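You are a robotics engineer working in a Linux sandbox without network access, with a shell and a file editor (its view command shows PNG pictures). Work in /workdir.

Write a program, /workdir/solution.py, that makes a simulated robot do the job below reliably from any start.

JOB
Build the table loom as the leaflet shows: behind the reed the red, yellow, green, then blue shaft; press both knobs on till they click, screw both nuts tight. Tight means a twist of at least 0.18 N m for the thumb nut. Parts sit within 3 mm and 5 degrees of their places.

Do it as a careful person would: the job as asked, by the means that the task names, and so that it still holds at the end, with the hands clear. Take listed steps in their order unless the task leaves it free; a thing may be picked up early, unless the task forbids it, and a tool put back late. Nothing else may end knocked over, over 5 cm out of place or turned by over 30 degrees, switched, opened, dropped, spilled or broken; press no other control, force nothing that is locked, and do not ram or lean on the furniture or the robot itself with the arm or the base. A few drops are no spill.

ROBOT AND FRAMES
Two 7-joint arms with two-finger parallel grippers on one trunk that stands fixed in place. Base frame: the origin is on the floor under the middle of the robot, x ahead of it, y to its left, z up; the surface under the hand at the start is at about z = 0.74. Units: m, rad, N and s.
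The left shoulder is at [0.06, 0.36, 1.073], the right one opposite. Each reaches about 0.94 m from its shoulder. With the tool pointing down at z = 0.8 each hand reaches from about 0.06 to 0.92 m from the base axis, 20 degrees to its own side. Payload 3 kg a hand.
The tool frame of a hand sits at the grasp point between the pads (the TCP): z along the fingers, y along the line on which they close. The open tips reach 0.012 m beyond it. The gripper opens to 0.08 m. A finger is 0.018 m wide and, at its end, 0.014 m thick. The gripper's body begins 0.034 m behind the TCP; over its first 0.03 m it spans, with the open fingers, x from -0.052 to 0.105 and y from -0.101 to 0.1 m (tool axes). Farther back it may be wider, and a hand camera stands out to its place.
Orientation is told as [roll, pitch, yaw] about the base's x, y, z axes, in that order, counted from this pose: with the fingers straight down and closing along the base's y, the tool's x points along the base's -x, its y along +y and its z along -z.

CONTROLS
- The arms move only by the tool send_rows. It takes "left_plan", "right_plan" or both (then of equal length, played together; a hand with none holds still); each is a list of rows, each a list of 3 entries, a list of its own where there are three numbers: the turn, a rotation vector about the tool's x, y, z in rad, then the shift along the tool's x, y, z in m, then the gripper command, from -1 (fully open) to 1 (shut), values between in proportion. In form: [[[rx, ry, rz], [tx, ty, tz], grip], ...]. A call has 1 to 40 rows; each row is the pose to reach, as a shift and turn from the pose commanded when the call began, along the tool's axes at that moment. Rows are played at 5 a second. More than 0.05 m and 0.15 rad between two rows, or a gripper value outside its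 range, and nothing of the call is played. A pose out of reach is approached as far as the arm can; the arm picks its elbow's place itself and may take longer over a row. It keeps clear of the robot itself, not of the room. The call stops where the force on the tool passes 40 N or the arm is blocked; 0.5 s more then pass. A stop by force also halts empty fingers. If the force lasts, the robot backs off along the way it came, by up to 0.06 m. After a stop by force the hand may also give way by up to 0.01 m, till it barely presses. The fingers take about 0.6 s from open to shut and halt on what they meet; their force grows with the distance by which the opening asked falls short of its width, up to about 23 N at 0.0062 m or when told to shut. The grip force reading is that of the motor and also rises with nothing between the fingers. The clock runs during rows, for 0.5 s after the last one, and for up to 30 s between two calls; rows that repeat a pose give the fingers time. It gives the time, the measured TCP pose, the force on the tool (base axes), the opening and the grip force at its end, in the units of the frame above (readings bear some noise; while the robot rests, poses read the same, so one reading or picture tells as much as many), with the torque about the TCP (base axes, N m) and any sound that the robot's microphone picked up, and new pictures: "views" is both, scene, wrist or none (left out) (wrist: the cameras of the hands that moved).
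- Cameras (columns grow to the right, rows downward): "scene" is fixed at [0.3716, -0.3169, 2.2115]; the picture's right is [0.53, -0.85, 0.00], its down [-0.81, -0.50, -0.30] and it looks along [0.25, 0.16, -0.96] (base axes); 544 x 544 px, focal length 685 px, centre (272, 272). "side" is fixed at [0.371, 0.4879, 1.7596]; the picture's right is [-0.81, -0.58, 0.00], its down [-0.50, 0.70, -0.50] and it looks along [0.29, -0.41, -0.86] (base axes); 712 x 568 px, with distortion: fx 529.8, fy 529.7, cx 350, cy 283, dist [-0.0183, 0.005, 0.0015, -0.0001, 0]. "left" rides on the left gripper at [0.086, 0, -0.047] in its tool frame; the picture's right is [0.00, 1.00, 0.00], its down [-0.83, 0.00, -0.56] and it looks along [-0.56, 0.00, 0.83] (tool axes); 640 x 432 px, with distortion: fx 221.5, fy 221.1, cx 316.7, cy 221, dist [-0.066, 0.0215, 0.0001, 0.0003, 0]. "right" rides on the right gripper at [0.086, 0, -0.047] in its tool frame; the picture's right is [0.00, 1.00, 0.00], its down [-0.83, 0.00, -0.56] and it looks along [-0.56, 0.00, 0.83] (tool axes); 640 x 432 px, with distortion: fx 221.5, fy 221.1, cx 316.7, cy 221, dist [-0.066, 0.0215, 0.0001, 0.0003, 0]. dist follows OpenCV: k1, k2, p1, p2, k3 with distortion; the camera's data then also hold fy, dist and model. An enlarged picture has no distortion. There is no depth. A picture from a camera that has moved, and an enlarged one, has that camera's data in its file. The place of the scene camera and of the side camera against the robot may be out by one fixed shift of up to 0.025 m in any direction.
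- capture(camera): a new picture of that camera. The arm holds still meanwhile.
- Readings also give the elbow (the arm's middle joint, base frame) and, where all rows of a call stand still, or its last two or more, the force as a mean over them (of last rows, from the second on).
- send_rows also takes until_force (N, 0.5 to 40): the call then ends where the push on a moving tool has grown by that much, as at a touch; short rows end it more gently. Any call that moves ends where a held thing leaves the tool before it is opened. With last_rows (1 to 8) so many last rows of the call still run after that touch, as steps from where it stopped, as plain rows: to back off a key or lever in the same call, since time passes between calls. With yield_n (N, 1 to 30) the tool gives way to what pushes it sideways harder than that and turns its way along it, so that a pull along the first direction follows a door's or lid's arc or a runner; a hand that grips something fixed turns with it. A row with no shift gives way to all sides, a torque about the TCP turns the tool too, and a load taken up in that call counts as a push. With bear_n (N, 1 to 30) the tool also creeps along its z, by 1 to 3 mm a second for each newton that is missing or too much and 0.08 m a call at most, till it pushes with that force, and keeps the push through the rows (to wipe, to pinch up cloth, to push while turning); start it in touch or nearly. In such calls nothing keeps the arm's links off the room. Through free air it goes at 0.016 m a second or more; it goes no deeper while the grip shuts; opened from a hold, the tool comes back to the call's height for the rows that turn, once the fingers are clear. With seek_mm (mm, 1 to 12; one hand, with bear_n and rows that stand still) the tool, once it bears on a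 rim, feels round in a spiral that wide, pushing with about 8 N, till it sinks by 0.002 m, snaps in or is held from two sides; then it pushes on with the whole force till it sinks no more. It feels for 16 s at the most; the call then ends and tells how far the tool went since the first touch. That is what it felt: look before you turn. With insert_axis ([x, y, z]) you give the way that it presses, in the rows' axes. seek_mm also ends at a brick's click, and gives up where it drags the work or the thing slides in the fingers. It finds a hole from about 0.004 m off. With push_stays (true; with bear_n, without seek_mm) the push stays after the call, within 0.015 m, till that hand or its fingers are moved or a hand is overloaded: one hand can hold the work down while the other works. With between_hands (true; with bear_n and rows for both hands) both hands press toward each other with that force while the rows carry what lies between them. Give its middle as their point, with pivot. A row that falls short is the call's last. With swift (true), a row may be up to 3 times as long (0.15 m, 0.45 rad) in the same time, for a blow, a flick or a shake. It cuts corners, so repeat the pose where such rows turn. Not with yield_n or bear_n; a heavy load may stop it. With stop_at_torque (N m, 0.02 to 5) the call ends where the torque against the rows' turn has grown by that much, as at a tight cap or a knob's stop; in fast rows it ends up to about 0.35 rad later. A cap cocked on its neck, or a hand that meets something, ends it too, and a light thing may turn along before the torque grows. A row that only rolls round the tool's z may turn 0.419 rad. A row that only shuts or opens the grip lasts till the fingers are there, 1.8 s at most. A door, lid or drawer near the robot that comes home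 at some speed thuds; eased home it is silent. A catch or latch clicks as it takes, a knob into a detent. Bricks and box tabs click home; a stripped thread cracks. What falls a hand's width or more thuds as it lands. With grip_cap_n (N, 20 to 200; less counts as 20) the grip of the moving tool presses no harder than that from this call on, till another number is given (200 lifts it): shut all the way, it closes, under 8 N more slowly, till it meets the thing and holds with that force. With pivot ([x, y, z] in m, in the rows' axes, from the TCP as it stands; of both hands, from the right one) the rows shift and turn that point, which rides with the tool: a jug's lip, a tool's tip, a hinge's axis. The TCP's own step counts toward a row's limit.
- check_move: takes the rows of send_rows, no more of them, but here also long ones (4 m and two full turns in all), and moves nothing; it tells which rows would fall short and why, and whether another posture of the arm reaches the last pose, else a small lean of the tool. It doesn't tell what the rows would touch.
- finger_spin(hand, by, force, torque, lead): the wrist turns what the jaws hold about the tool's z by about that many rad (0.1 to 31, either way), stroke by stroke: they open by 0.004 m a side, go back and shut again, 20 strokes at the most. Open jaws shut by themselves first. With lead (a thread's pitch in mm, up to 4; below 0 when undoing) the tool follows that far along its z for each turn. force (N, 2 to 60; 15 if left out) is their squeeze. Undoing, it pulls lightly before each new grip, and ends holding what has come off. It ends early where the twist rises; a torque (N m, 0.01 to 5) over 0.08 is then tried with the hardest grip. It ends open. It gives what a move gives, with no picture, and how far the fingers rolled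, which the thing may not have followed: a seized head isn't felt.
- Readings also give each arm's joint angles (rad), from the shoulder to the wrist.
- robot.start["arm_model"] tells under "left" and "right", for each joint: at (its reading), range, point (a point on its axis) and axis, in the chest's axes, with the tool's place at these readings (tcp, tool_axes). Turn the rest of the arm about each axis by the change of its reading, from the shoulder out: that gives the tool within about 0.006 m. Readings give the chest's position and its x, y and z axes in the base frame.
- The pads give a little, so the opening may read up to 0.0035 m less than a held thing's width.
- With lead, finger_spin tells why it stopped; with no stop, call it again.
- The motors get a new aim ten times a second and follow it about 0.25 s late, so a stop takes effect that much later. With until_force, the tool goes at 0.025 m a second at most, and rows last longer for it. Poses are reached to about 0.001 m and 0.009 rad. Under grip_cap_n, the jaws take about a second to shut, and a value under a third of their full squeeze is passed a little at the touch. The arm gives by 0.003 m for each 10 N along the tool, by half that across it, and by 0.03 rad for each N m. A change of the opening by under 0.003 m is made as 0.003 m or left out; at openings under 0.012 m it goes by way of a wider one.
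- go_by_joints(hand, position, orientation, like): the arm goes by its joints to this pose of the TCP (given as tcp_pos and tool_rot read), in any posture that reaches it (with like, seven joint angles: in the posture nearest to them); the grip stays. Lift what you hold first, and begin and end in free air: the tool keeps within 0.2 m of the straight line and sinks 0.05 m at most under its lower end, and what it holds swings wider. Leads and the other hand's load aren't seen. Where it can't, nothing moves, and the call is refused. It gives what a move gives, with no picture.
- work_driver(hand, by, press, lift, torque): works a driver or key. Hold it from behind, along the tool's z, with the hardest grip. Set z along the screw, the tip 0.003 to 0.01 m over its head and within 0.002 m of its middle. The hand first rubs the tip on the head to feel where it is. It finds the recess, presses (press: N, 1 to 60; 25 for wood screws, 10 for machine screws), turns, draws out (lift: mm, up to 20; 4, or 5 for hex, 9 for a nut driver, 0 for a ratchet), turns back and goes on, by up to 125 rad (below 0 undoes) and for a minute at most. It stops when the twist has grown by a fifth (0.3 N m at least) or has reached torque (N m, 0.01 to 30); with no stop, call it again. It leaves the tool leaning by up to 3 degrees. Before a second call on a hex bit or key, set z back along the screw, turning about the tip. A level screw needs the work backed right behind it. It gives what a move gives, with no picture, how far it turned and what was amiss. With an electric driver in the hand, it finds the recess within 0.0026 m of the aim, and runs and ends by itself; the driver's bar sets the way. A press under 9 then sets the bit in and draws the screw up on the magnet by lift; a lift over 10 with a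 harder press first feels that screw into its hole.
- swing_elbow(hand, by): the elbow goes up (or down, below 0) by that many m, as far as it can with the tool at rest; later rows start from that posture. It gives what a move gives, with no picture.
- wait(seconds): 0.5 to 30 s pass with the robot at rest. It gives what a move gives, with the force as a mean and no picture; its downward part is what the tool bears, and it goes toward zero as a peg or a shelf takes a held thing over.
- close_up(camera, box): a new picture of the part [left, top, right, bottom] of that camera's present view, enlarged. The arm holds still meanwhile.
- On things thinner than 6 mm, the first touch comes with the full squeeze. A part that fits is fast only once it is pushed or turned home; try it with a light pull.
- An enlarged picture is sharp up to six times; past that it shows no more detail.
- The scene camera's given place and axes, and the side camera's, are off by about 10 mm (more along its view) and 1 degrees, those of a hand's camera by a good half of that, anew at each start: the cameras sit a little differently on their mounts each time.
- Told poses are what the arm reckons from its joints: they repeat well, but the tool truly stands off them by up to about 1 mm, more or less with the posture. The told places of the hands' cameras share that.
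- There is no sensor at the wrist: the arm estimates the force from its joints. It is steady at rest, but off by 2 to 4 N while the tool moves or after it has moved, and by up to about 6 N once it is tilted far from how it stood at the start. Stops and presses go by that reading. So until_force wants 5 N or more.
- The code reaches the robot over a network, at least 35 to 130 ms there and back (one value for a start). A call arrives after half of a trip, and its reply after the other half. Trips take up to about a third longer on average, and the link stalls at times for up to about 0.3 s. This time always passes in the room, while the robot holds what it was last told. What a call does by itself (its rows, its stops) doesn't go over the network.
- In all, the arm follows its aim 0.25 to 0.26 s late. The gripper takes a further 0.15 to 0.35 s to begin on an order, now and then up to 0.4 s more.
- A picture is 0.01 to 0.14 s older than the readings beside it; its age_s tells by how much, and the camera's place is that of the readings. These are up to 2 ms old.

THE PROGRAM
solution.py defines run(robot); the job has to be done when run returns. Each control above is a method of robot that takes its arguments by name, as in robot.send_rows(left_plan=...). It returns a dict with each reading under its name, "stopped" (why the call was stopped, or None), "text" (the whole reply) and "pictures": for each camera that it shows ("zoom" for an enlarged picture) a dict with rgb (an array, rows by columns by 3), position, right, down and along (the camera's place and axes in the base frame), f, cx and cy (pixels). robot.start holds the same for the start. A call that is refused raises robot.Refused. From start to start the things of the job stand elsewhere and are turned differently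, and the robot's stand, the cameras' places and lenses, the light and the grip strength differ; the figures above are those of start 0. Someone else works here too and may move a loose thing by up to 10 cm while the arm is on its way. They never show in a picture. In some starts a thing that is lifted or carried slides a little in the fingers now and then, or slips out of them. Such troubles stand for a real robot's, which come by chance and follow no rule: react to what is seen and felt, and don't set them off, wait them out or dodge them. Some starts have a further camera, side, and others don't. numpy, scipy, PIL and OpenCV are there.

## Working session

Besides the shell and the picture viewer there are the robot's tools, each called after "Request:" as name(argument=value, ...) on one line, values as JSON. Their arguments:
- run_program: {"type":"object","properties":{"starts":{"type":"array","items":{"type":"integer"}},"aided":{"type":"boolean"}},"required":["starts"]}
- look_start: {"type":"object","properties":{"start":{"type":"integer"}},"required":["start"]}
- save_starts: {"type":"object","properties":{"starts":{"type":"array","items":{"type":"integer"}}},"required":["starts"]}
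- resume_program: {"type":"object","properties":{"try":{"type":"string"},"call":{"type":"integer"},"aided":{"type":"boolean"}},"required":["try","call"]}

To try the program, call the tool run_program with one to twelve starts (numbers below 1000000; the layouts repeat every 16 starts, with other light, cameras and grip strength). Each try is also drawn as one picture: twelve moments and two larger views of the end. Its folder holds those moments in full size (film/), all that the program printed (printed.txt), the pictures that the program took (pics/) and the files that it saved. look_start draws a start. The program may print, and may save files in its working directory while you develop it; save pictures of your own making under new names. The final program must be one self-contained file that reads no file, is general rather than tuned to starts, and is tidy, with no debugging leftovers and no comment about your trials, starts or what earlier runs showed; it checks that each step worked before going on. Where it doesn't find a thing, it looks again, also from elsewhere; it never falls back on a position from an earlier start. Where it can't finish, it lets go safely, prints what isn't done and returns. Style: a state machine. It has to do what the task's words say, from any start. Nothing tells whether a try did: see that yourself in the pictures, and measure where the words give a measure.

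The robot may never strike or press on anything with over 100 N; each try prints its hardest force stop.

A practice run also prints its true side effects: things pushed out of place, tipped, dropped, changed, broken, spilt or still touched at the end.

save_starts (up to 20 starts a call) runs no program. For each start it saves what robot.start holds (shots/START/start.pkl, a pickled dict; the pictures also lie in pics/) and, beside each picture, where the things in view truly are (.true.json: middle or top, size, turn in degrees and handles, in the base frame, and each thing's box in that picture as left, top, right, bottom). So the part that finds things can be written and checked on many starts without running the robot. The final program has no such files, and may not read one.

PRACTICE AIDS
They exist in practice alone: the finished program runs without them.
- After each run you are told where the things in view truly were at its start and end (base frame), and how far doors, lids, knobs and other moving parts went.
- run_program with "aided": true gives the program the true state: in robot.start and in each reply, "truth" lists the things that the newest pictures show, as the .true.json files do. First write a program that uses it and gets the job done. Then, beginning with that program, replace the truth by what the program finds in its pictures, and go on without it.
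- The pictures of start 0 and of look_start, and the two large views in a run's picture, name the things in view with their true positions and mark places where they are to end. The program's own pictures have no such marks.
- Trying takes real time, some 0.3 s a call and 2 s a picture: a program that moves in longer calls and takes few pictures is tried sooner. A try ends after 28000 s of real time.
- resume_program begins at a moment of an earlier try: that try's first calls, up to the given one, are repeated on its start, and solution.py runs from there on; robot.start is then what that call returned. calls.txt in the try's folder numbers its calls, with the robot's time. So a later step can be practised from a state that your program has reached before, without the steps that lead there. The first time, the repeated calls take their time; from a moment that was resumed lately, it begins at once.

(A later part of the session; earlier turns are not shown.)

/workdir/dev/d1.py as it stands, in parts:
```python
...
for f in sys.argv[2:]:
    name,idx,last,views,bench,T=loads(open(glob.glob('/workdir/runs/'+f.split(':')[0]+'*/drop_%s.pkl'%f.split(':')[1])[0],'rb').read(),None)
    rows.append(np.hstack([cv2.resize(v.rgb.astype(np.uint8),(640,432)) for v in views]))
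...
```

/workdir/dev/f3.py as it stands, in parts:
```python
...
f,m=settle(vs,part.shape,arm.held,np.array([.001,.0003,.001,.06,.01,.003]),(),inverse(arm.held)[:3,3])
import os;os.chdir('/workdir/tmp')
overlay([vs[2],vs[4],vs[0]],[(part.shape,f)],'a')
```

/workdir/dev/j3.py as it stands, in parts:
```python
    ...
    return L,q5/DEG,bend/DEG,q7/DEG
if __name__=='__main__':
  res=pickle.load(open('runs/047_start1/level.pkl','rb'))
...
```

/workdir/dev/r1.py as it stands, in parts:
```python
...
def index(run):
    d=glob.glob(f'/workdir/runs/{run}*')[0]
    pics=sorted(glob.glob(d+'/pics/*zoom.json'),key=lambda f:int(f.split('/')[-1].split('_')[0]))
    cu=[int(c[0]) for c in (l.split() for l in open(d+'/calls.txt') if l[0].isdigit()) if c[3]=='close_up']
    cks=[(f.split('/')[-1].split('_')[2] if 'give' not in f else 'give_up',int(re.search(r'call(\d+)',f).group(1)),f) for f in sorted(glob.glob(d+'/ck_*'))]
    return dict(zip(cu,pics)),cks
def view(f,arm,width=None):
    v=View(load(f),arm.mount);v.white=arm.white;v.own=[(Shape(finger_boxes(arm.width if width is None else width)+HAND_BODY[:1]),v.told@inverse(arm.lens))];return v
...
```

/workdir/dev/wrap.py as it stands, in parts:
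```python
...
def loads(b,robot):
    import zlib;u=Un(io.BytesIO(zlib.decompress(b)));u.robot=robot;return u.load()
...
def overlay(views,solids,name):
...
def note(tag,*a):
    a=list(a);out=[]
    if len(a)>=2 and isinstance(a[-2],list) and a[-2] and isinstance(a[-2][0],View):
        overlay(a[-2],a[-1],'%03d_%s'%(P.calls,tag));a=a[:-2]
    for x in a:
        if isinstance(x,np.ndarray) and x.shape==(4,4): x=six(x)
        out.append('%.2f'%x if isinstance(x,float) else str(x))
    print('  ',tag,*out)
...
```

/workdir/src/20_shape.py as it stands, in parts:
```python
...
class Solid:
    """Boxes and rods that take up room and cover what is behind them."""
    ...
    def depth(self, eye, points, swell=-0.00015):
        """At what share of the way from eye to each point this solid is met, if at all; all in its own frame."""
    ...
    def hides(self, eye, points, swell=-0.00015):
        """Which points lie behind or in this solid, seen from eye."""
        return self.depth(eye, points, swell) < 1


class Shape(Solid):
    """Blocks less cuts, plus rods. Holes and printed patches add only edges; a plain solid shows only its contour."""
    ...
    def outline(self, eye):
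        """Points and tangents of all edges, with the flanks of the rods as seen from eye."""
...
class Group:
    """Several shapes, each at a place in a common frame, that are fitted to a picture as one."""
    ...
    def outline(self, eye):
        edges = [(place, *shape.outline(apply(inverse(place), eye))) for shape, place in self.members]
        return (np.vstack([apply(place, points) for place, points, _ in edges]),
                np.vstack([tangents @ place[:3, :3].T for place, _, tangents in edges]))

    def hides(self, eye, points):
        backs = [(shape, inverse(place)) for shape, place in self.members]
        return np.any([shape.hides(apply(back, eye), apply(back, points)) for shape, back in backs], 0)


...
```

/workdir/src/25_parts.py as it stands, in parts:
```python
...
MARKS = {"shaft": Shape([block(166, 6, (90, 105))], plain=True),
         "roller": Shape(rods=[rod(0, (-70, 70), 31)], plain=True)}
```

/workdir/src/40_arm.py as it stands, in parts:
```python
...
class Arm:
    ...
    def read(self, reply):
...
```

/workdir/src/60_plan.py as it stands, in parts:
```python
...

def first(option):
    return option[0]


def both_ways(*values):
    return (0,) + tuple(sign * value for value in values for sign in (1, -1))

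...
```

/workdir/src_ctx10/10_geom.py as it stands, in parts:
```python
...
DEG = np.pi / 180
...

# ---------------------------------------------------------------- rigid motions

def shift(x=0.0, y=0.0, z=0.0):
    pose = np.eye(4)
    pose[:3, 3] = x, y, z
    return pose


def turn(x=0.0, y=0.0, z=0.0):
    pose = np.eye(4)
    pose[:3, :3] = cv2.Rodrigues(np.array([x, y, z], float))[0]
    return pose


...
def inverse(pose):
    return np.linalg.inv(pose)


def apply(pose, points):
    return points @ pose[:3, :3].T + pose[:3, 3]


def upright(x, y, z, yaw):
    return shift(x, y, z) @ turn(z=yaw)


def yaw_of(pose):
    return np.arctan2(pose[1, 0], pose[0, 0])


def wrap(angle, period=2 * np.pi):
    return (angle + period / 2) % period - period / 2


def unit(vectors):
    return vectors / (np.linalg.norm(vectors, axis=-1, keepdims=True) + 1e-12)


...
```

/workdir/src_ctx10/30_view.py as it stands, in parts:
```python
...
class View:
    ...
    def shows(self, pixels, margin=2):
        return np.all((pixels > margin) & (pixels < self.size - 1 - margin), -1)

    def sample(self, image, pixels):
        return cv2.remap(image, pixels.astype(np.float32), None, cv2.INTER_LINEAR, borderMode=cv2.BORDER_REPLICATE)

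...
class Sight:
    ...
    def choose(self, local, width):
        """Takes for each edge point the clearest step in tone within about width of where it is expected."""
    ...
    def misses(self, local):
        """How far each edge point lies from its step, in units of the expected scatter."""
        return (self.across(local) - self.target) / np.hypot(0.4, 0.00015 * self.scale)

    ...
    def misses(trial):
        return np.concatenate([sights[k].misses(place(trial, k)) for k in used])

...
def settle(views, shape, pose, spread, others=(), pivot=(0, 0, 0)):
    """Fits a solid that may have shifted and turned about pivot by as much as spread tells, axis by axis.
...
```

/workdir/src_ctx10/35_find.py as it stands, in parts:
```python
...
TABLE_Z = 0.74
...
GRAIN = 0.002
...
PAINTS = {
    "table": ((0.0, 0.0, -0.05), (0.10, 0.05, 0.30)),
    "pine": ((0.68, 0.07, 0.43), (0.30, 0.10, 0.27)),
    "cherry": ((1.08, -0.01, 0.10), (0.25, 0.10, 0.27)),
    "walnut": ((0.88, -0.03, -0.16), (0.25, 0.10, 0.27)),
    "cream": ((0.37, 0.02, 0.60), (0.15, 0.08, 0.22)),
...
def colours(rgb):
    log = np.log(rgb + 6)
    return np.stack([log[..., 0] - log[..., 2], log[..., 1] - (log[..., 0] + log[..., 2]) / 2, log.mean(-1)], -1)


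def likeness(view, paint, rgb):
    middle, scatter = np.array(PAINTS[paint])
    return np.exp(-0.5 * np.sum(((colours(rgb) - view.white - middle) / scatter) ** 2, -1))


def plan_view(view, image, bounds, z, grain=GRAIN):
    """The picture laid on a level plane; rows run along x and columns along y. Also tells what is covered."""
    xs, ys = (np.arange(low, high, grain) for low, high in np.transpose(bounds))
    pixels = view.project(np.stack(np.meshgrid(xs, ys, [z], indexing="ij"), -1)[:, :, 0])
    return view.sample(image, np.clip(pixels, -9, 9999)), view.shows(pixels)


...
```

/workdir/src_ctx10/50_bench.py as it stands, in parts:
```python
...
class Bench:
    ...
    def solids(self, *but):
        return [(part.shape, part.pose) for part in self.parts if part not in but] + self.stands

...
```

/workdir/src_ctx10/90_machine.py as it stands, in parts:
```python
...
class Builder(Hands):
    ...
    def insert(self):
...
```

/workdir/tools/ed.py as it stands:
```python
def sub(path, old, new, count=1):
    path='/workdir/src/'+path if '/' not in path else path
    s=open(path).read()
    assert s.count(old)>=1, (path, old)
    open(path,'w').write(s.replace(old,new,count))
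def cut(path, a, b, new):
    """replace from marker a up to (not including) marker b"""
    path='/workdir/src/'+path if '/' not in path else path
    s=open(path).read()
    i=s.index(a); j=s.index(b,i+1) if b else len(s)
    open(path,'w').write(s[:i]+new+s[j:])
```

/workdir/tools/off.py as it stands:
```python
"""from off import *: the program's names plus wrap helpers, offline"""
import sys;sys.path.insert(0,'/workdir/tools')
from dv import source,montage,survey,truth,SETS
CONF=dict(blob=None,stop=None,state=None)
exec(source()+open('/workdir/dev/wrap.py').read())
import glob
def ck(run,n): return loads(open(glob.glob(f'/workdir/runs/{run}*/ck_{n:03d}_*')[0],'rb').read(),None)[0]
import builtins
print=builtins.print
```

```bash
cd /workdir && cat > src/55_trace.py <<'E'
# ---------------------------------------------------------------- finding a part that lies anyhow

COARSE = 3
BEARINGS = 12
HIGHEST_REST = 0.2
QUARTER_TURNS = [turn(*vector) for vector in Rotation.create_group("O").as_rotvec()]


class Skin:
    """Points on the box round a part, painted and other ones, and the edges that it shows from each of many sides."""

    def __init__(self, kind, dice, count=100):
        self.shape = shape = kind.shape
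        size, mark = np.ptp(shape.bounds, axis=0), MARKS.get(kind.form, shape)
        faces = np.tile(size.prod() / size, 2)
        normals = np.vstack([np.eye(3), -np.eye(3)])[dice.choice(6, 4000, p=faces / faces.sum())]
        points = shape.middle + size * np.where(normals, normals / 2, dice.uniform(-0.5, 0.5, normals.shape))
        painted = np.any([np.all((points > low - 0.001) & (points < high + 0.001), 1) for low, high in mark.filled], 0)
        groups = [np.flatnonzero(painted == flag) for flag in (False, True)]
        chosen = np.concatenate([group[:count] for group in groups])
        self.points, self.normals, self.painted = points[chosen], normals[chosen], painted[chosen].astype(int)
        self.areas = np.array([max(1, len(group) / count) for group in groups])[self.painted] * faces.sum() / len(points)
        self.sides, edges = unit(dice.normal(size=(400, 3))), []
        for eye in shape.middle + 0.35 * self.sides:
            points, tangents = shape.outline(eye)
            seen = dice.permutation(np.flatnonzero(~shape.hides(eye, points)))
            edges.append(np.stack([points, points + 0.001 * tangents])[:, np.resize(seen, count)])
        self.edges = np.array(edges, np.float32)


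class Clues:
    """Where a view differs from what is known of the bench, where it shows a lost part's paint, and its edges."""

    def __init__(self, view, bench, lost):
        self.view, eye = view, view.pose[:3, 3]
        rgb = cv2.blur(view.rgb, (COARSE, COARSE))[::COARSE, ::COARSE]
        pixels = COARSE * np.moveaxis(np.indices(rgb.shape[:2])[::-1], 0, -1)
        self.rays = np.dstack([(pixels - view.centre) / view.focal, np.ones(rgb.shape[:2])]) @ view.pose[:3, :3].T
        scene = [(*bench.table, "table")] + [(*stand, "pine") for stand in bench.stands]
        plain = len(scene)
        scene += [(Solid(part.shape.bounds) if part.grasp.thin else part.shape, part.pose, part.kind.paint)
                  for part in bench.parts if part is not lost] + [(*solid, "black") for solid in view.own]
        ends = eye + self.rays.reshape(-1, 3)
        depths = np.array([shape.depth(apply(inverse(pose), eye), apply(inverse(pose), ends)) for shape, pose, _ in scene])
        self.depth, nearest = depths.min(0).reshape(rgb.shape[:2]), depths.argmin(0).reshape(rgb.shape[:2])
        cell = (eye + self.rays * np.minimum(self.depth, 9)[..., None])[..., :2] - bench.bounds[0]
        known = (nearest > 0) | (view.sample(np.pad(bench.free, 1).astype(np.float32), cell[..., ::-1] / GRAIN + 1) > 0.5)
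        like = {paint: np.minimum(4 * likeness(view, paint, rgb), 1) for paint in PAINTS}
        usual = np.take_along_axis(np.array([like[paint] for _, _, paint in scene]), nearest[None], 0)[0]
        self.maps = known * np.array([0.5 * (0.8 - usual) * (nearest < plain), like[lost.kind.paint] - usual])
        slopes = [cv2.Sobel(view.tone, cv2.CV_32F, *order, scale=25) for order in ((1, 0), (0, 1))]
        steps = cv2.Canny(*(slope.astype(np.int16) for slope in slopes), 30, 60, L2gradient=True) > 0
        doubled = cv2.blur(((slopes[0] + 1j * slopes[1]) ** 2).sum(2).view(np.float32).reshape(*steps.shape, 2), (3, 3))
        bearing = np.arctan2(doubled[..., 1], doubled[..., 0]) / 2 + np.pi / 2
        alike = [steps & (np.abs(wrap(bearing - k * np.pi / BEARINGS, np.pi)) < 0.28) for k in range(BEARINGS)]
        self.misses = np.minimum([cv2.distanceTransform(np.uint8(~these), cv2.DIST_L2, 3) for these in alike], 40)
        self.spacing = np.array([4 * cv2.blur(np.minimum(miss, 12), (25, 25)) for miss in self.misses])

    def visible(self, seen):
        """Which points, given in the camera's frame, are in view; and their rows and columns."""
        pixels = self.view.pixel(seen)
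        column, row = np.moveaxis(np.clip(pixels + 0.5, 0, self.view.size - COARSE), -1, 0).astype(int)
        return self.view.shows(pixels) & (seen[..., 2] < self.depth[row // COARSE, column // COARSE] + 0.004), row, column

    def score(self, skin, poses, blur):
        """How well the colours and how well the edges speak for the part at each of the poses, give or take blur."""
        local = (inverse(self.view.pose) @ poses).astype(np.float32)
        turns = local[:, :3, :3].transpose(0, 2, 1)
        eyes = -(turns @ local[:, :3, 3:])[..., 0]
        seen = skin.points.astype(np.float32) @ turns + local[:, None, :3, 3]
        facing = np.maximum(eyes @ skin.normals.T - np.sum(skin.points * skin.normals, 1), 0) * skin.areas
        facing /= np.maximum(seen[..., 2], 0.2) ** 3
        visible, row, column = self.visible(seen)
        colour = (facing * visible * self.maps[skin.painted, (row + 1) // COARSE, (column + 1) // COARSE]).sum(1)
        edges = skin.edges[((eyes - skin.shape.middle) @ skin.sides.T).argmax(1)]
        seen, ahead = np.moveaxis(edges @ turns[:, None] + local[:, None, None, :3, 3], 1, 0)
        visible, row, column = self.visible(seen)
        run = self.view.pixel(ahead) - self.view.pixel(seen)
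        where = np.rint(np.arctan2(run[..., 1], run[..., 0]) * BEARINGS / np.pi).astype(int) % BEARINGS, row, column
        width = blur * self.view.focal / np.maximum(seen[..., 2], 0.2)
        odds = np.maximum(self.spacing[where] / (2.5 * width), 1) * np.exp(-0.5 * (self.misses[where] / width) ** 2)
        return np.array([colour, (visible * np.log(0.4 + 0.6 * odds)).mean(1)])

    def guesses(self, skin, dice, count):
        """Poses in which the part might have come to rest, each with one point of it at a telling pixel."""
        point = dice.integers(len(skin.points), size=count)
        telling = np.maximum(self.maps.reshape(2, -1) - 0.2, 1e-9)
        pixel = np.choose(skin.painted[point], [dice.choice(len(chance), count, p=chance / chance.sum()) for chance in telling])
        roll = np.where(dice.random(count) < 0.6, dice.choice([-90, 0, 90], count), dice.uniform(-110, 110, count))
        poses = np.tile(np.eye(4), (count, 1, 1))
        poses[:, :3, :3] = Rotation.from_euler("xz", np.c_[roll, dice.uniform(0, 360, count)], degrees=True).as_matrix()
        offsets = np.einsum("nij,nj->ni", poses[:, :3, :3], skin.points[point])
        support = TABLE_Z + np.minimum(0.025 * dice.exponential(size=count) ** 2, HIGHEST_REST) * (dice.random(count) < 0.6)
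        heights = support + offsets[:, 2] - (poses[:, 2, :3] @ skin.shape.corners.T).min(1)
        eye, rays = self.view.pose[:3, 3], self.rays.reshape(-1, 3)[pixel]
        poses[:, :3, 3] = eye + rays * ((heights - eye[2]) / rays[:, 2])[:, None] - offsets
        return poses


def climb(score, shape, poses, dice, steps, fewest):
    """Improves poses by chance trials of the given sizes, and drops the poorest. Returns scores and poses, best first."""
    lever = np.maximum(np.roll(np.ptp(shape.bounds, axis=0), 1), np.roll(np.ptp(shape.bounds, axis=0), 2)) / 2
    for step in steps:
        tries = max(6, 1500 // len(poses))
        sixes = step * dice.normal(size=(len(poses), tries, 6)) * (dice.random((len(poses), tries, 6)) < 0.4)
        sixes[:, 0] = 0
        sixes = sixes.reshape(-1, 6)
        changes = np.tile(np.eye(4), (len(sixes), 1, 1))
        changes[:, :3, :3], changes[:, :3, 3] = Rotation.from_rotvec(sixes[:, 3:] / lever).as_matrix(), sixes[:, :3]
        trials = np.repeat(poses, tries, 0) @ shift(*shape.middle) @ changes @ shift(*-shape.middle)
        floor = TABLE_Z - (trials[:, 2, :3] @ shape.corners.T).min(1)
        trials[:, 2, 3] = np.clip(trials[:, 2, 3], floor, floor + HIGHEST_REST)
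        scores = score(trials, step).reshape(-1, tries)
        best = np.argsort(-scores.max(1))[:max(fewest, int(0.88 * len(poses)))]
        scores, poses = scores.max(1)[best], trials.reshape(-1, tries, 4, 4)[best, scores.argmax(1)[best]]
    return scores, poses


def plainly(kind, pose):
    """Among the poses that are the same for a turned part, the one that is most nearly upright."""
    up = pose[2, :3]
    if kind.form == "roller":
        return pose @ turn(x=-np.arctan2(up[1], up[2]))
    return pose @ turn(z=-np.arctan2(up[0], up[1])) if kind.round else pose


def settle_anyhow(views, shape, pose, others, play):
    """Fits a solid that need not stand upright. Returns its pose and how well its edges agree."""
    level = upright(*apply(pose, shape.middle), yaw_of(pose))
    group = Group([(shape, inverse(level) @ pose)])
    length, width, height = np.abs(group.corners).max(0)
    spread = play * np.array([1, 1, 0.5, 0.5 / max(width, height), 0.5 / length, 0.9 / max(length, width)])
    fit, merit = settle(views, group, level, spread, others)
    return fit @ inverse(level) @ pose, merit


def trace(views, bench, part, dice):
    """The likeliest pose of a lost part, in whatever attitude, and its merit from 0 to 1."""
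    kind, shape, skin = part.kind, part.shape, Skin(part.kind, dice)
    clues = [Clues(view, bench, part) for view in views]

    def evidence(poses, blur):
        return np.hstack([np.mean([clue.score(skin, some, blur) for clue in clues], 0)
                          for some in np.array_split(poses, 1 + len(poses) // 1000)])

    def score(poses, step):
        return weights @ evidence(poses, max(0.7 * step, 0.001))

    poses = np.vstack([clue.guesses(skin, dice, 24000 // len(clues)) for clue in clues])
    first_look = evidence(poses, 0.012)
    weights = np.array([LAMBDA / max(first_look[0].max(), 1e-6), 1])
    poses = poses[np.argsort(-weights @ first_look)[:400]]
    scores, poses = climb(score, shape, poses, dice, np.geomspace(0.012, 0.0015, 30), 10)
    turned = poses[0] @ shift(*shape.middle) @ QUARTER_TURNS @ shift(*-shape.middle)
    scores, poses = climb(score, shape, np.vstack([turned, poses]), dice, np.geomspace(0.005, 0.0007, 16), 34)
    fits, tried = [], []
    for value, pose in zip(scores, poses):
        pose = plainly(kind, pose)
        axes = pose[:3, 2:3] if kind.round else pose[:3, [0, 2] if kind.flips else [2]]
        axes = np.r_[axes.ravel(), 30 * apply(pose, shape.middle)]
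        if value > 0.7 * scores[0] > 0 and len(tried) < 5 and all(np.linalg.norm(axes - known) > 0.4 for known in tried):
            tried.append(axes)
            before = weights * evidence(pose[None], 0.001)[:, 0]
            for play in (0.002, 0.001):
                pose, agreed = settle_anyhow(views, shape, pose, bench.solids(part), play)
            fits.append((agreed, *before, *weights * evidence(pose[None], 0.001)[:, 0], plainly(kind, pose)))
    return fits, clues


LAMBDA = 1.0


E
cat > dev/d3.py <<'E'
import sys,os;sys.path.insert(0,'/workdir/tools')
from off import *
CASES='046_start1013:789 046_start1012:1264 046_start1011:498 041:04 041:08 041:11 041:16 041:07 041:00 041:02 041:03 041:05 041:12 041:13 041:14 041:18 043_start1006:307 043_start1006:833 044_start1009:176 044_start1009:1855 044_start1009:2245 045_start1010:573 046_start1010:828 046_start1011:065 046_start1012:371'.split()
def case(f):
    name,idx,last,views,bench,T=loads(open(glob.glob('/workdir/runs/'+f.split(':')[0]+'*/drop_%s.pkl'%f.split(':')[1])[0],'rb').read(),None)
    for v in views:
        if not hasattr(v,'own') or not isinstance(v.own,list): v.own=[]
        v.load=[]
    bench.table=(Shape([bench.table[0].bounds]),np.eye(4))
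    part=bench.parts[idx];part.pose=last
    if T:
        for x in (T['things'] if isinstance(T,dict) else T):
            if name.split()[-1] in x['name'] and (name.split()[0] in x['name'] or 'shaft' not in name): print('   truth',x['name'],x['centre'],x['yaw'],x['tilt'])
    return part,views,bench
def told(shape,p): return '%s yaw %4.0f up %s'%(' '.join('%.3f'%x for x in apply(p,shape.middle)),yaw_of(p)/DEG,' '.join('%5.2f'%x for x in p[2,:3]))
if __name__=='__main__':
  a=sys.argv[1:]
  for f in CASES[int(a[0])::2] if a in(['0'],['1']) else a:
    print(f);part,views,bench=case(f);t=time.time()
    fits,clues=trace(views,bench,part,np.random.default_rng(1))
    print('  ',part.name,'%.0fs'%(time.time()-t),'last',told(part.shape,part.pose))
    for *a,p in fits[:3]: print('    ',' '.join('%.2f'%x for x in a),told(part.shape,p))
    if fits:
        os.chdir('/workdir/tmp')
        overlay(views,[(part.shape,max(fits,key=lambda f:f[3]+f[4])[-1])],'t_'+f.replace(':','_'))
    Image.fromarray((np.vstack([np.hstack([c.maps[k] for c in clues]) for k in (0,1)])*127+128).astype(np.uint8)).save('/workdir/tmp/m_'+f.replace(':','_')+'.png')
    Image.fromarray(np.hstack([c.misses.min(0)>0 for c in clues]).astype(np.uint8)*255).save('/workdir/tmp/e_'+f.replace(':','_')+'.png')
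E
(OMP_NUM_THREADS=1 python3 dev/d3.py 0 > tmp/d3a.txt 2>&1 &
OMP_NUM_THREADS=1 python3 dev/d3.py 1 > tmp/d3b.txt 2>&1; wait); cat tmp/d3a.txt tmp/d3b.txt
```

```text
046_start1013:789
   reed 13s last 0.948 -0.391 0.838 yaw   90 up  0.00 -0.34  0.94
     0.85 1.16 0.96 1.00 0.99 0.907 -0.390 0.761 yaw   89 up  0.00 -1.00 -0.00
046_start1011:498
   beam 14s last 0.752 0.080 0.921 yaw   -3 up  0.00  0.00  1.00
     0.78 1.03 1.13 0.99 1.17 0.754 0.092 0.747 yaw  179 up  0.00  1.00  0.03
     0.59 1.05 0.64 1.01 0.68 0.754 0.092 0.746 yaw   -1 up  0.00  1.00 -0.04
041:08
   truth red heddle shaft [0.837, -0.339, 0.792] -90.0 52
   red shaft 13s last 0.804 -0.289 0.922 yaw   90 up -0.01 -0.07  1.00
     0.51 1.24 0.39 1.14 0.33 0.838 -0.339 0.791 yaw  -89 up  0.01  0.79  0.62
     0.37 1.08 0.09 1.04 0.05 0.837 -0.341 0.790 yaw  -90 up  0.02 -0.93 -0.36
041:16
   truth reed cap [0.788, 0.216, 0.751] -7.0 90
   reed cap 13s last 0.766 0.172 0.825 yaw    3 up -0.00  0.00  1.00
     0.39 0.92 0.34 0.91 0.25 0.839 0.399 0.755 yaw   -7 up -0.00 -0.93  0.36
     0.23 0.91 0.26 0.92 0.08 0.807 0.403 0.755 yaw   -7 up  0.00 -0.93  0.36
     0.39 0.91 0.14 0.88 0.13 0.839 0.398 0.758 yaw  174 up  0.04 -0.94 -0.33
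041:00
   nut 13s last 0.616 0.213 0.823 yaw  -60 up  0.00  0.00  1.00
     0.92 0.79 1.32 0.83 1.35 0.621 0.293 0.746 yaw   96 up -0.00  0.01  1.00
     0.71 0.99 0.59 0.98 0.78 0.619 0.294 0.752 yaw   64 up -0.00  0.57  0.82
041:03
   knob 12s last 0.609 -0.045 0.875 yaw   90 up -0.01  0.00  1.00
     0.93 0.58 1.37 0.62 1.51 0.582 0.130 0.750 yaw -130 up  0.00  0.05  1.00
     0.92 0.47 1.35 0.49 1.34 0.582 0.131 0.755 yaw  148 up -0.00  0.12 -0.99
     0.77 0.55 1.06 0.57 1.03 0.583 0.129 0.757 yaw -128 up -0.00  0.39 -0.92
041:12
   truth castle post [0.808, -0.48, 0.837] -125.0 0
   truth castle post [0.718, -0.709, 0.751] 24.0 90
   post 15s last 0.809 -0.483 0.979 yaw  -35 up -0.01 -0.00  1.00
     0.92 0.90 0.64 0.88 0.67 0.719 -0.710 0.750 yaw  134 up -0.01 -1.00  0.00
     0.83 0.83 0.59 0.81 0.59 0.719 -0.710 0.750 yaw  -46 up  0.00  1.00  0.00
041:14
   truth loom side [0.786, 0.407, 0.79] -97.0 0
   truth loom side [0.829, 0.502, 0.79] -79.0 0
   side 14s last 0.764 0.347 0.854 yaw   -7 up  0.00  0.00  1.00
     0.92 1.06 1.10 1.06 1.09 0.786 0.407 0.789 yaw   -7 up  0.00  0.00  1.00
     0.77 1.12 0.85 1.05 0.46 0.786 0.407 0.789 yaw  173 up -0.00  0.00 -1.00
043_start1006:307
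   knob 13s last 0.601 0.243 0.751 yaw    0 up -0.00  0.00  1.00
     0.93 0.68 1.33 0.68 1.33 0.634 0.202 0.751 yaw -159 up  0.00  0.03  1.00
     0.93 0.62 1.22 0.63 1.25 0.633 0.202 0.757 yaw  114 up -0.00  0.25 -0.97
     0.72 0.88 0.77 0.81 0.42 0.633 0.202 0.759 yaw  -65 up -0.00  0.42  0.91
044_start1009:176
   side 13s last 0.788 0.371 0.814 yaw   -2 up  0.00  0.00  1.00
     0.91 1.07 1.03 1.04 1.10 0.789 0.370 0.789 yaw  179 up -0.00 -0.00  1.00
     0.67 1.11 0.51 1.08 0.58 0.789 0.370 0.789 yaw   -1 up  0.00 -0.00 -1.00
044_start1009:2245
   nut 13s last 0.544 0.175 0.748 yaw   -0 up  0.00  0.00  1.00
     0.90 0.47 1.45 0.47 1.47 0.540 0.118 0.746 yaw -107 up  0.00  0.02  1.00
046_start1010:828
   nut 12s last 0.601 0.155 0.748 yaw  -60 up -0.00 -0.00  1.00
     0.93 0.40 1.38 0.39 1.51 0.582 0.076 0.746 yaw  135 up  0.00  0.03  1.00
046_start1012:371
   knob 11s last 0.668 0.200 0.751 yaw    0 up -0.00  0.00  1.00
     0.96 0.59 1.45 0.64 1.52 0.594 0.220 0.750 yaw  135 up -0.00  0.02  1.00
     0.93 0.63 1.44 0.64 1.46 0.595 0.218 0.756 yaw -173 up -0.00  0.31 -0.95
     0.91 0.62 1.31 0.57 1.34 0.594 0.220 0.757 yaw  -16 up  0.00  0.24 -0.97
046_start1012:1264
   reed 13s last 0.839 -0.439 0.812 yaw   90 up -0.00 -0.00  1.00
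     0.90 0.65 1.05 0.62 1.01 0.774 -0.442 0.761 yaw  -88 up  0.00  1.00  0.01
     0.70 1.02 0.24 0.82 0.25 0.773 -0.443 0.755 yaw  -88 up -0.02 -0.99 -0.10
041:04
   truth cloth roller [0.589, -0.361, 0.769] 37.0 94
   truth warp roller [0.662, -0.373, 0.761] -180.0 90
   cloth roller 13s last 0.594 -0.280 0.835 yaw  -89 up  0.00 -0.00  1.00
     0.79 1.03 0.71 1.04 0.73 0.589 -0.363 0.767 yaw  -90 up -0.06 -0.00  1.00
     0.80 1.06 0.55 1.03 0.56 0.589 -0.344 0.768 yaw   90 up  0.06 -0.00  1.00
041:11
   truth castle post [0.81, -0.484, 0.837] -125.0 0
   truth castle post [0.718, -0.709, 0.751] 24.0 90
   post 14s last 0.801 -0.573 0.965 yaw   23 up -0.00 -0.00  1.00
     0.62 0.89 0.88 0.87 0.90 0.719 -0.710 0.749 yaw  -46 up -0.00  1.00 -0.00
     0.67 0.81 0.75 0.81 0.79 0.719 -0.710 0.750 yaw  134 up -0.01 -1.00  0.00
     0.60 0.79 0.47 0.81 0.49 0.739 -0.691 0.750 yaw  -46 up  0.01 -1.00 -0.00
041:07
   truth blue heddle shaft [0.803, -0.341, 0.797] -90.0 6
   blue shaft 14s last 0.797 -0.341 0.941 yaw  -90 up -0.00  0.00  1.00
     0.68 0.93 0.43 0.86 0.43 0.802 -0.341 0.796 yaw   90 up -0.00  0.10  1.00
041:02
   nut 12s last 0.575 0.027 0.813 yaw  -90 up -0.00 -0.00  1.00
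     0.93 0.84 1.38 0.79 1.55 0.552 0.075 0.746 yaw   56 up  0.00  0.06  1.00
     0.72 0.97 0.73 0.97 0.78 0.553 0.076 0.752 yaw  -38 up -0.00  0.59  0.81
041:05
   truth cloth roller [0.589, -0.361, 0.769] 44.0 94
   truth warp roller [0.661, -0.374, 0.761] 180.0 90
   warp roller 13s last 0.655 -0.341 0.849 yaw  -90 up  0.00  0.19  0.98
     0.82 0.94 0.68 0.97 0.68 0.661 -0.376 0.759 yaw  -90 up -0.00 -0.00  1.00
     0.80 0.97 0.56 0.95 0.59 0.661 -0.357 0.759 yaw   90 up -0.00 -0.00  1.00
041:13
   truth loom side [0.788, 0.407, 0.79] -98.0 0
   truth loom side [0.829, 0.502, 0.79] -79.0 0
   side 14s last 0.813 0.499 0.934 yaw   11 up -0.00 -0.00  1.00
     0.91 1.02 1.06 0.95 1.11 0.828 0.501 0.789 yaw -168 up  0.00 -0.00  1.00
     0.67 1.09 0.44 1.09 0.51 0.829 0.501 0.789 yaw -169 up  0.00  0.00 -1.00
041:18
   truth breast beam [0.792, 0.12, 0.753] -3.0 0
   truth breast beam [0.787, 0.192, 0.753] -4.0 0
   beam 13s last 0.760 0.083 0.830 yaw    1 up -0.01  0.00  1.00
     0.75 0.72 0.89 0.70 0.75 0.791 0.119 0.752 yaw  177 up  0.00 -0.00  1.00
     0.56 0.96 0.63 0.92 0.65 0.791 0.120 0.752 yaw  177 up  0.00  0.08 -1.00
     0.52 1.03 0.20 0.97 0.18 0.791 0.115 0.756 yaw   -3 up  0.00  0.99 -0.12
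043_start1006:833
   reed 12s last 0.841 -0.339 0.813 yaw   90 up  0.00  0.00  1.00
     0.83 0.83 0.97 0.81 0.94 0.905 -0.339 0.760 yaw  -90 up -0.00 -1.00  0.01
044_start1009:1855
   beam 12s last 0.686 0.358 0.753 yaw  -90 up  0.00  0.00  1.00
     0.82 0.87 0.99 0.82 1.10 0.685 0.392 0.752 yaw   90 up -0.00 -0.02  1.00
     0.58 1.08 0.67 1.02 0.70 0.686 0.392 0.752 yaw  -89 up  0.00 -0.02 -1.00
045_start1010:573
   beam 14s last 0.795 0.033 0.752 yaw    6 up -0.00  0.00  1.00
     0.88 0.94 1.04 0.89 1.09 0.795 0.033 0.752 yaw    6 up  0.00 -0.01  1.00
     0.57 1.16 0.74 1.09 0.64 0.795 0.033 0.752 yaw -174 up  0.00 -0.01 -1.00
046_start1011:065
   nut 12s last 0.554 -0.020 0.748 yaw    0 up  0.00  0.00  1.00
     0.91 0.81 1.46 0.76 1.51 0.588 -0.091 0.747 yaw -148 up  0.00  0.05  1.00
```

```bash
cd /workdir && OMP_NUM_THREADS=1 python3 - <<'E'
import sys;sys.path.insert(0,'tools')
from ed import *
sub('55_trace.py','''        self.sides, edges = unit(dice.normal(size=(400, 3))), []
''','''        self.sides, edges, counts = unit(dice.normal(size=(400, 3))), [], []
''')
sub('55_trace.py','''        self.edges = np.array(edges, np.float32)
''','''            counts.append(len(seen))
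        self.edges, self.richness = np.array(edges, np.float32), np.array(counts) / np.mean(counts)
''')
sub('55_trace.py','''        edges = skin.edges[((eyes - skin.shape.middle) @ skin.sides.T).argmax(1)]
        seen, ahead = np.moveaxis(edges @ turns''','''        side = ((eyes - skin.shape.middle) @ skin.sides.T).argmax(1)
        seen, ahead = np.moveaxis(skin.edges[side] @ turns''')
sub('55_trace.py','(visible * np.log(0.4 + 0.6 * odds)).mean(1)])','(visible * np.log(0.4 + 0.6 * odds)).mean(1) * skin.richness[side]])')
sub('55_trace.py','''and drops the poorest. Returns scores and poses, best first."""''','''and drops the poorest. Returns the others, best first."""''')
sub('55_trace.py','''        scores, poses = scores.max(1)[best], trials.reshape(-1, tries, 4, 4)[best, scores.argmax(1)[best]]
    return scores, poses
''','''        poses = trials.reshape(-1, tries, 4, 4)[best, scores.argmax(1)[best]]
    return poses
''')
cut('55_trace.py','def plainly','def settle_anyhow','''def plainly(kind, pose):
    """Among the poses that are the same for a part, the most upright one; a slight tilt is taken for none."""
    up, middle = pose[2, :3], kind.shape.middle
    if kind.form == "roller":
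        pose = pose @ turn(x=-np.arctan2(up[1], up[2]))
    elif kind.form == "top" and up[2] < 0:
        pose = pose @ shift(*middle) @ turn(x=np.pi) @ shift(*-middle)
    if tilt_of(pose) > (10 if kind.round else 2.5) * DEG:
        return pose @ turn(z=-np.arctan2(up[0], up[1]) * kind.round)
    return upright(*apply(pose, middle), yaw_of(pose)) @ shift(*-middle)


''')
cut('55_trace.py','def trace(',None,'''def trace(views, bench, part, within):
    """The likeliest pose of a lost part, in any attitude, within some way of where it was; and how well it fits."""
    kind, shape, dice = part.kind, part.shape, np.random.default_rng(0)
    skin, clues = Skin(kind, dice), [Clues(view, bench, part) for view in views]

    def evidence(poses, blur):
        return np.hstack([np.mean([clue.score(skin, some, blur) for clue in clues], 0)
                          for some in np.array_split(poses, 1 + len(poses) // 1000)])

    def score(poses, step):
        return weights @ evidence(poses, max(0.7 * step, 0.001)) + 0.15 * (poses[:, 2, 2] > 0.95)

    poses = np.vstack([clue.guesses(skin, dice, 20000) for clue in clues] + [part.pose[None]])
    away = ((poses - part.pose) @ np.r_[shape.middle, 1])[:, :2]
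    poses = dice.permutation(poses[np.linalg.norm(away, axis=1) < within])[:24000]
    first_look = evidence(poses, 0.012)
    weights = np.array([1 / max(first_look[0].max(), 1e-6), 1])
    poses = climb(score, shape, poses[np.argsort(-weights @ first_look)[:400]], dice, np.geomspace(0.012, 0.0015, 30), 10)
    turned = poses[0] @ shift(*shape.middle) @ QUARTER_TURNS @ shift(*-shape.middle)
    poses = climb(score, shape, np.vstack([turned, poses]), dice, np.geomspace(0.005, 0.0007, 16), 34)
    fits = []
    for pose in poses[:6]:
        for play in (0.002, 0.001):
            pose, agreed = settle_anyhow(views, shape, plainly(kind, pose), bench.solids(part), play)
        fits.append((score(pose[None], 0)[0], plainly(kind, pose), agreed))
    note("trace", part.name, str([(round(float(fit[0]), 2), round(fit[2], 2)) for fit in fits]))
    return max(fits, key=first)[1:]


''')
sub('10_geom.py','def wrap(angle','''def tilt_of(pose):
    return np.arccos(np.clip(pose[2, 2], -1, 1))


def wrap(angle''')
sub('60_plan.py','''def first(option):
    return option[0]


''','')
sub('10_geom.py','''# ---------------------------------------------------------------- rigid motions
''','''def first(option):
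    return option[0]


# ---------------------------------------------------------------- rigid motions
''')
s=open('dev/d3.py').read()
i=s.index("    fits,clues=trace")
s=s[:i]+'''    p,m=trace(views,bench,part,0.2)
    print('  ',part.name,'%.0fs'%(time.time()-t),'%.2f'%m,told(part.shape,p))
    os.chdir('/workdir/tmp');overlay(views,[(part.shape,p)],'t_'+f.replace(':','_'))
'''
s=s.replace("if __name__","import off;off.print=print\nif __name__")
open('dev/d3.py','w').write(s)
E
(OMP_NUM_THREADS=1 python3 dev/d3.py 0 > tmp/d3a.txt 2>&1 &
OMP_NUM_THREADS=1 python3 dev/d3.py 1 > tmp/d3b.txt 2>&1; wait); cat tmp/d3a.txt tmp/d3b.txt | grep -v truth | paste - - - | cut -c1-220; cat tools/dv.py | head -40
```

```text
046_start1013:789	   trace reed [(1.8, 0.85), (1.8, 0.85), (1.8, 0.85), (1.8, 0.85), (1.81, 0.85), (1.8, 0.85)]	   reed 14s 0.85 0.907 -0.390 0.761 yaw  -91 up -0.00  1.00 -0.00
046_start1011:498	   trace beam [(2.23, 0.78), (2.22, 0.78), (2.2, 0.82), (2.23, 0.78), (2.22, 0.79), (2.22, 0.81)]	   beam 14s 0.78 0.754 0.092 0.747 yaw   -1 up -0.00 -1.00  0.03
041:08	   trace red shaft [(1.4, 0.51), (1.39, 0.51), (1.4, 0.5), (1.4, 0.5), (1.4, 0.5), (1.4, 0.51)]	   red shaft 13s 0.50 0.837 -0.339 0.791 yaw   90 up -0.01 -0.79  0.62
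041:16	   trace reed cap [(1.91, 0.85), (1.92, 0.85), (1.92, 0.85), (1.91, 0.85), (1.92, 0.85), (1.92, 0.85)]	   reed cap 14s 0.85 0.788 0.216 0.750 yaw   -6 up  0.00 -1.00  0.02
041:00	   trace nut [(2.28, 0.92), (2.33, 0.92), (2.3, 0.92), (2.31, 0.92), (2.24, 0.92), (2.39, 0.92)]	   nut 14s 0.92 0.621 0.293 0.746 yaw   94 up  0.00  0.00  1.00
041:03	   trace knob [(2.52, 0.93), (2.52, 0.93), (2.56, 0.94), (2.54, 0.93), (2.51, 0.94), (2.49, 0.94)]	   knob 13s 0.94 0.582 0.131 0.750 yaw  146 up  0.00  0.00  1.00
041:12	   trace post [(1.3, 0.47), (1.28, 0.46), (1.23, 0.6), (1.23, 0.35), (1.21, 0.29), (1.0, 0.44)]	   post 14s 0.47 0.722 -0.708 0.792 yaw  132 up  0.03 -0.92  0.39
041:14	   trace side [(2.42, 0.92), (2.42, 0.92), (2.42, 0.92), (2.42, 0.92), (2.42, 0.92), (2.42, 0.92)]	   side 15s 0.92 0.785 0.407 0.789 yaw   -7 up  0.00  0.00  1.00
043_start1006:307	   trace knob [(2.19, 0.93), (2.2, 0.93), (2.17, 0.91), (2.23, 0.94), (2.18, 0.91), (2.2, 0.94)]	   knob 13s 0.94 0.634 0.203 0.751 yaw  -55 up  0.00  0.00  1.00
044_start1009:176	   trace side [(2.67, 0.91), (2.67, 0.92), (2.67, 0.91), (2.67, 0.92), (2.67, 0.92), (2.67, 0.92)]	   side 13s 0.92 0.789 0.370 0.789 yaw  179 up  0.00  0.00  1.00
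044_start1009:2245	   trace nut [(1.98, 0.89), (2.0, 0.89), (1.98, 0.89), (1.99, 0.89), (1.97, 0.89), (1.98, 0.89)]	   nut 12s 0.89 0.540 0.118 0.747 yaw   18 up  0.00  0.00  1.00
046_start1010:828	   trace nut [(1.91, 0.91), (1.9, 0.91), (1.93, 0.91), (1.91, 0.89), (1.89, 0.89), (1.92, 0.91)]	   nut 13s 0.91 0.582 0.076 0.746 yaw -101 up  0.00  0.00  1.00
046_start1012:371	   trace knob [(2.27, 0.96), (2.26, 0.96), (2.25, 0.97), (2.21, 0.97), (2.26, 0.97), (2.27, 0.97)]	   knob 12s 0.97 0.595 0.220 0.751 yaw  -86 up  0.00  0.00  1.00
046_start1012:1264	   trace reed [(1.92, 0.88), (1.91, 0.88), (1.92, 0.89), (1.93, 0.89), (1.93, 0.89), (1.93, 0.89)]	   reed 14s 0.89 0.774 -0.442 0.761 yaw   92 up -0.00 -1.00  0.01
041:04	   trace cloth roller [(1.91, 0.79), (1.9, 0.78), (1.9, 0.77), (1.89, 0.77), (1.9, 0.77), (1.91, 0.78)]	   cloth roller 14s 0.79 0.589 -0.363 0.767 yaw  -90 up -0.07  0.00  1.00
041:11	   trace post [(1.93, 0.62), (1.93, 0.62), (1.92, 0.62), (1.93, 0.62), (1.92, 0.62), (1.92, 0.62)]	   post 15s 0.62 0.719 -0.710 0.749 yaw  -46 up -0.00  1.00 -0.00
041:07	   trace blue shaft [(1.56, 0.67), (1.56, 0.67), (1.56, 0.69), (1.56, 0.68), (1.56, 0.67), (1.57, 0.69)]	   blue shaft 14s 0.69 0.802 -0.341 0.796 yaw  -90 up -0.00 -0.10  1.00
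041:02	   trace nut [(2.36, 0.93), (2.36, 0.93), (2.35, 0.93), (2.36, 0.92), (2.42, 0.93), (2.32, 0.93)]	   nut 13s 0.93 0.552 0.075 0.746 yaw -130 up  0.00  0.00  1.00
041:05	   trace warp roller [(1.69, 0.83), (1.7, 0.83), (1.69, 0.83), (1.69, 0.83), (1.69, 0.83), (1.68, 0.83)]	   warp roller 13s 0.83 0.661 -0.376 0.759 yaw  -90 up  0.00  0.00  1.00
041:13	   trace side [(2.62, 0.91), (2.62, 0.91), (2.62, 0.92), (2.62, 0.91), (2.62, 0.92), (2.62, 0.92)]	   side 15s 0.91 0.828 0.501 0.789 yaw -168 up  0.00  0.00  1.00
041:18	   trace beam [(1.92, 0.76), (1.93, 0.76), (1.93, 0.76), (1.93, 0.76), (1.97, 0.85), (1.9, 0.76)]	   beam 14s 0.85 0.791 0.120 0.752 yaw   -3 up  0.00  0.00  1.00
043_start1006:833	   trace reed [(2.34, 0.84), (2.34, 0.84), (2.34, 0.83), (2.34, 0.83), (2.34, 0.84), (2.34, 0.84)]	   reed 13s 0.84 0.905 -0.339 0.760 yaw  -90 up -0.00 -1.00  0.01
044_start1009:1855	   trace beam [(2.21, 0.82), (2.21, 0.83), (2.21, 0.82), (2.22, 0.81), (2.21, 0.81), (2.21, 0.81)]	   beam 15s 0.81 0.685 0.392 0.752 yaw  -90 up  0.00  0.00  1.00
045_start1010:573	   trace beam [(1.99, 0.87), (1.99, 0.88), (1.99, 0.87), (1.95, 0.86), (1.95, 0.86), (1.95, 0.86)]	   beam 14s 0.87 0.795 0.033 0.752 yaw    6 up  0.00  0.00  1.00
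046_start1011:065	   trace nut [(2.34, 0.89), (2.35, 0.89), (2.35, 0.89), (2.32, 0.89), (2.34, 0.89), (2.38, 0.9)]	   nut 14s 0.90 0.588 -0.091 0.747 yaw  -95 up  0.00  0.00  1.00
import sys,glob,pickle,json
sys.path.insert(0,'/workdir/tools')
from cam import load
from montage import montage
from PIL import Image
import numpy as np
np.set_printoptions(precision=4,suppress=True,linewidth=170)
def source(upto=99):
    return ''.join(open(f).read() for f in sorted(glob.glob('/workdir/src/*.py')) if int(f.split('/')[-1][:2])<=upto)
def draw(sight,local,img=None,k=2):
    import cv2
    v=sight.view
    if img is None: img=cv2.resize(v.rgb.astype(np.uint8),None,fx=k,fy=k,interpolation=cv2.INTER_CUBIC)
    if not sight.count: return img
    px=v.pixel(sight.points@local[:3,:3].T+local[:3,3]);ok=sight.agreement(local)
    for p,o in zip(px,ok): cv2.circle(img,tuple(int(round(a*16)) for a in ((p+0.5)*k-0.5)),16,(0,255,0) if o else (255,0,0),-1,shift=4)
    return img
SETS=[16,33,50,67,84,101,118,135,152,169,186,203,220,237,254,271]
def survey(s): return pickle.load(open(glob.glob(f'/workdir/runs/01[12]_start{s}/survey.pkl')[0],'rb'))
def truth(s):
    """list of (kind, colour, x,y,z,yaw) in my frames"""
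    out={}
    for f in glob.glob(f'/workdir/shots/{s}/pics/*.true.json')+glob.glob(f'/workdir/shots/{s%16}/pics/*.true.json'):
        for t in json.load(open(f))['things']: out[(t['name'],round(t['centre'][0],2),round(t['centre'][1],2))]=t
    res=[]
    for t in out.values():
        n=t['name'];x,y,z=t['centre'];a=t['yaw'];z0=0.74
        k={'loom base':'base','loom side':'side','breast beam':'beam','castle post':'post','cloth roller':'cloth','warp roller':'warp','loom reed':'reed','reed cap':'cap','castle top':'top'}.get(n,n.split()[0])
        if k in('side','post'): a+=90
        if k in('cloth','warp'): a=-90;y+=0.0095;z0=0.761
        if k in('red','yellow','green','blue','reed'): z0=0.745
        if not any(r[0]==k and abs(r[1]-x)+abs(r[2]-y)<0.02 for r in res): res.append((k,x,y,z0,np.radians(a)))
    return res
```

```bash
cd /workdir && OMP_NUM_THREADS=1 python3 - <<'E'
import sys;sys.path.insert(0,'tools')
from ed import *
cut('55_trace.py','    def score(poses, step):','    poses = climb(score, shape, poses[np.arg','''    def strayed(poses):
        return np.sum((((poses - part.pose) @ np.r_[shape.middle, 1])[:, :2] / within) ** 2, 1)

    def score(poses, step):
        return weights @ evidence(poses, max(0.7 * step, 0.001)) + 0.15 * (poses[:, 2, 2] > 0.95) - strayed(poses)

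    poses = np.vstack([clue.guesses(skin, dice, 30000 // len(clues)) for clue in clues] + [part.pose[None]])
    first_look = evidence(poses, 0.012)
    weights = np.array([1 / max(first_look[0].max(), 1e-6), 1])
    poses = poses[np.argsort(strayed(poses) - weights @ first_look)[:400]]
''')
sub('55_trace.py','poses[np.argsort(-weights @ first_look)[:400]], dice, np.geomspace(0.012','poses, dice, np.geomspace(0.012')
sub('55_trace.py','poses[:6]','poses[:3]')
sub('55_trace.py','within some way of where it was','up to about some way from where it was')
E
sed -i 's/part,0.2)/part,0.25)/' dev/d3.py
(OMP_NUM_THREADS=1 python3 dev/d3.py 041:12 041:16 041:11 041:08 041:07 046_start1012:1264 046_start1013:789 > tmp/d3a.txt 2>&1 &
OMP_NUM_THREADS=1 python3 - <<'E'
import sys;sys.path.insert(0,'/workdir/tools')
from off import *
for f in sorted(glob.glob('/workdir/runs/04[3-6]*/drop_*.pkl'))+sorted(glob.glob('/workdir/runs/041*/drop_*.pkl'))[:8]:
    name,idx,last,views,bench,T=loads(open(f,'rb').read(),None)
    out=[]
    for v in views:
        rgb,cov=plan_view(v,v.rgb,[(0.47,-0.9),(0.54,0.9)],TABLE_Z,0.001)
        t=likeness(v,'table',rgb)
        c=colours(rgb)[...,0]-v.white[0]
        ok=cov.all(0)&(t[55:].min(0)>0.3)&(c[:15].min(0)>0.3)
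        if ok.sum()>30:
            e=(c[:,ok]<0.25)[::-1].argmin(0);x=0.54-e*0.001;y=-0.9+np.flatnonzero(ok)*0.001
            k=np.polyfit(y-y.mean(),x,1)
            out.append('y%.2f x%.4f s%.3f'%(y.mean(),np.median(x),k[0]))
    print(f[14:],'bounds %.4f'%bench.bounds[0,0],out)
E
wait); cat tmp/d3a.txt | grep -v truth | paste - - - | cut -c1-220
```

```text
043_start1006/drop_307.pkl bounds 0.5160 ['y0.34 x0.5120 s0.008', 'y0.24 x0.5100 s-0.006', 'y0.34 x0.5090 s-0.007']
043_start1006/drop_833.pkl bounds 0.5160 []
044_start1009/drop_176.pkl bounds 0.5160 ['y0.57 x0.5150 s-0.021']
044_start1009/drop_1855.pkl bounds 0.5160 ['y0.44 x0.5140 s0.011', 'y0.31 x0.5110 s-0.004', 'y0.43 x0.5120 s-0.005']
044_start1009/drop_2245.pkl bounds 0.5160 ['y0.32 x0.5120 s-0.003', 'y0.24 x0.5090 s-0.004', 'y0.32 x0.5060 s-0.007']
045_start1010/drop_573.pkl bounds 0.5160 []
046_start1010/drop_828.pkl bounds 0.5160 ['y0.26 x0.5120 s0.016', 'y0.16 x0.5100 s0.000', 'y0.27 x0.5090 s-0.001']
046_start1011/drop_065.pkl bounds 0.5160 ['y-0.15 x0.5060 s-0.002', 'y-0.00 x0.5100 s-0.001', 'y-0.17 x0.5120 s-0.003']
046_start1011/drop_498.pkl bounds 0.5160 ['y0.12 x0.5110 s0.000']
046_start1011/drop_518.pkl bounds 0.5160 ['y0.13 x0.5110 s0.000']
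046_start1011/drop_539.pkl bounds 0.5160 ['y0.05 x0.5120 s-0.023', 'y0.15 x0.5110 s0.000']
046_start1011/drop_560.pkl bounds 0.5160 ['y0.13 x0.5110 s0.000']
046_start1011/drop_581.pkl bounds 0.5160 ['y0.13 x0.5110 s0.000']
046_start1011/drop_602.pkl bounds 0.5160 ['y0.11 x0.5110 s-0.000']
046_start1011/drop_627.pkl bounds 0.5160 ['y0.13 x0.5110 s0.000']
046_start1011/drop_647.pkl bounds 0.5160 ['y0.12 x0.5110 s0.000']
046_start1012/drop_1264.pkl bounds 0.5160 []
046_start1012/drop_1306.pkl bounds 0.5160 ['y-0.70 x0.5110 s-0.005', 'y-0.68 x0.5070 s-0.007', 'y-0.75 x0.5120 s-0.061']
046_start1012/drop_371.pkl bounds 0.5160 ['y0.30 x0.5130 s0.016', 'y0.15 x0.5120 s-0.005', 'y0.32 x0.5110 s-0.002']
046_start1013/drop_789.pkl bounds 0.5160 ['y-0.42 x0.5160 s-0.006']
041_start1005/drop_00.pkl bounds 0.5160 ['y0.17 x0.5120 s-0.005', 'y0.11 x0.5100 s-0.005', 'y0.33 x0.5100 s-0.006']
041_start1005/drop_02.pkl bounds 0.5160 ['y0.14 x0.5110 s-0.006', 'y-0.00 x0.5100 s-0.006', 'y0.17 x0.5070 s-0.006']
041_start1005/drop_03.pkl bounds 0.5160 ['y-0.23 x0.5110 s-0.006', 'y-0.01 x0.5110 s-0.007', 'y-0.15 x0.5150 s-0.010']
041_start1005/drop_04.pkl bounds 0.5160 ['y-0.36 x0.5110 s-0.008', 'y-0.19 x0.5090 s-0.007', 'y-0.23 x0.5120 s-0.010']
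041_start1005/drop_05.pkl bounds 0.5160 ['y-0.42 x0.5120 s-0.009', 'y-0.19 x0.5090 s-0.008', 'y-0.38 x0.5150 s-0.018']
041_start1005/drop_07.pkl bounds 0.5160 ['y-0.62 x0.5170 s-0.000']
041_start1005/drop_08.pkl bounds 0.5160 []
041_start1005/drop_11.pkl bounds 0.5160 ['y-0.67 x0.5150 s-0.009']
041:12	   trace post [(1.45, 0.89), (1.45, 0.89), (1.45, 0.89)]	   post 13s 0.89 0.807 -0.480 0.835 yaw  -34 up  0.00  0.00  1.00
041:16	   trace reed cap [(1.43, 0.85), (1.42, 0.86), (1.38, 0.82)]	   reed cap 13s 0.85 0.788 0.216 0.750 yaw   -6 up  0.00 -1.00  0.02
041:11	   trace post [(1.49, 0.62), (0.95, 0.67), (0.95, 0.67)]	   post 14s 0.62 0.719 -0.710 0.749 yaw  -46 up -0.00  1.00 -0.00
041:08	   trace red shaft [(1.31, 0.51), (1.31, 0.51), (1.31, 0.51)]	   red shaft 13s 0.51 0.838 -0.339 0.791 yaw   91 up -0.01 -0.79  0.62
041:07	   trace blue shaft [(1.62, 0.68), (1.62, 0.68), (1.62, 0.7)]	   blue shaft 14s 0.70 0.802 -0.341 0.796 yaw  -90 up -0.00 -0.10  1.00
046_start1012:1264	   trace reed [(1.86, 0.88), (1.86, 0.9), (1.86, 0.89)]	   reed 14s 0.90 0.774 -0.442 0.761 yaw   92 up -0.00 -1.00  0.01
046_start1013:789	   trace reed [(1.85, 0.85), (1.85, 0.85), (1.85, 0.85)]	   reed 15s 0.85 0.907 -0.390 0.761 yaw  -91 up -0.00  1.00 -0.00
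```

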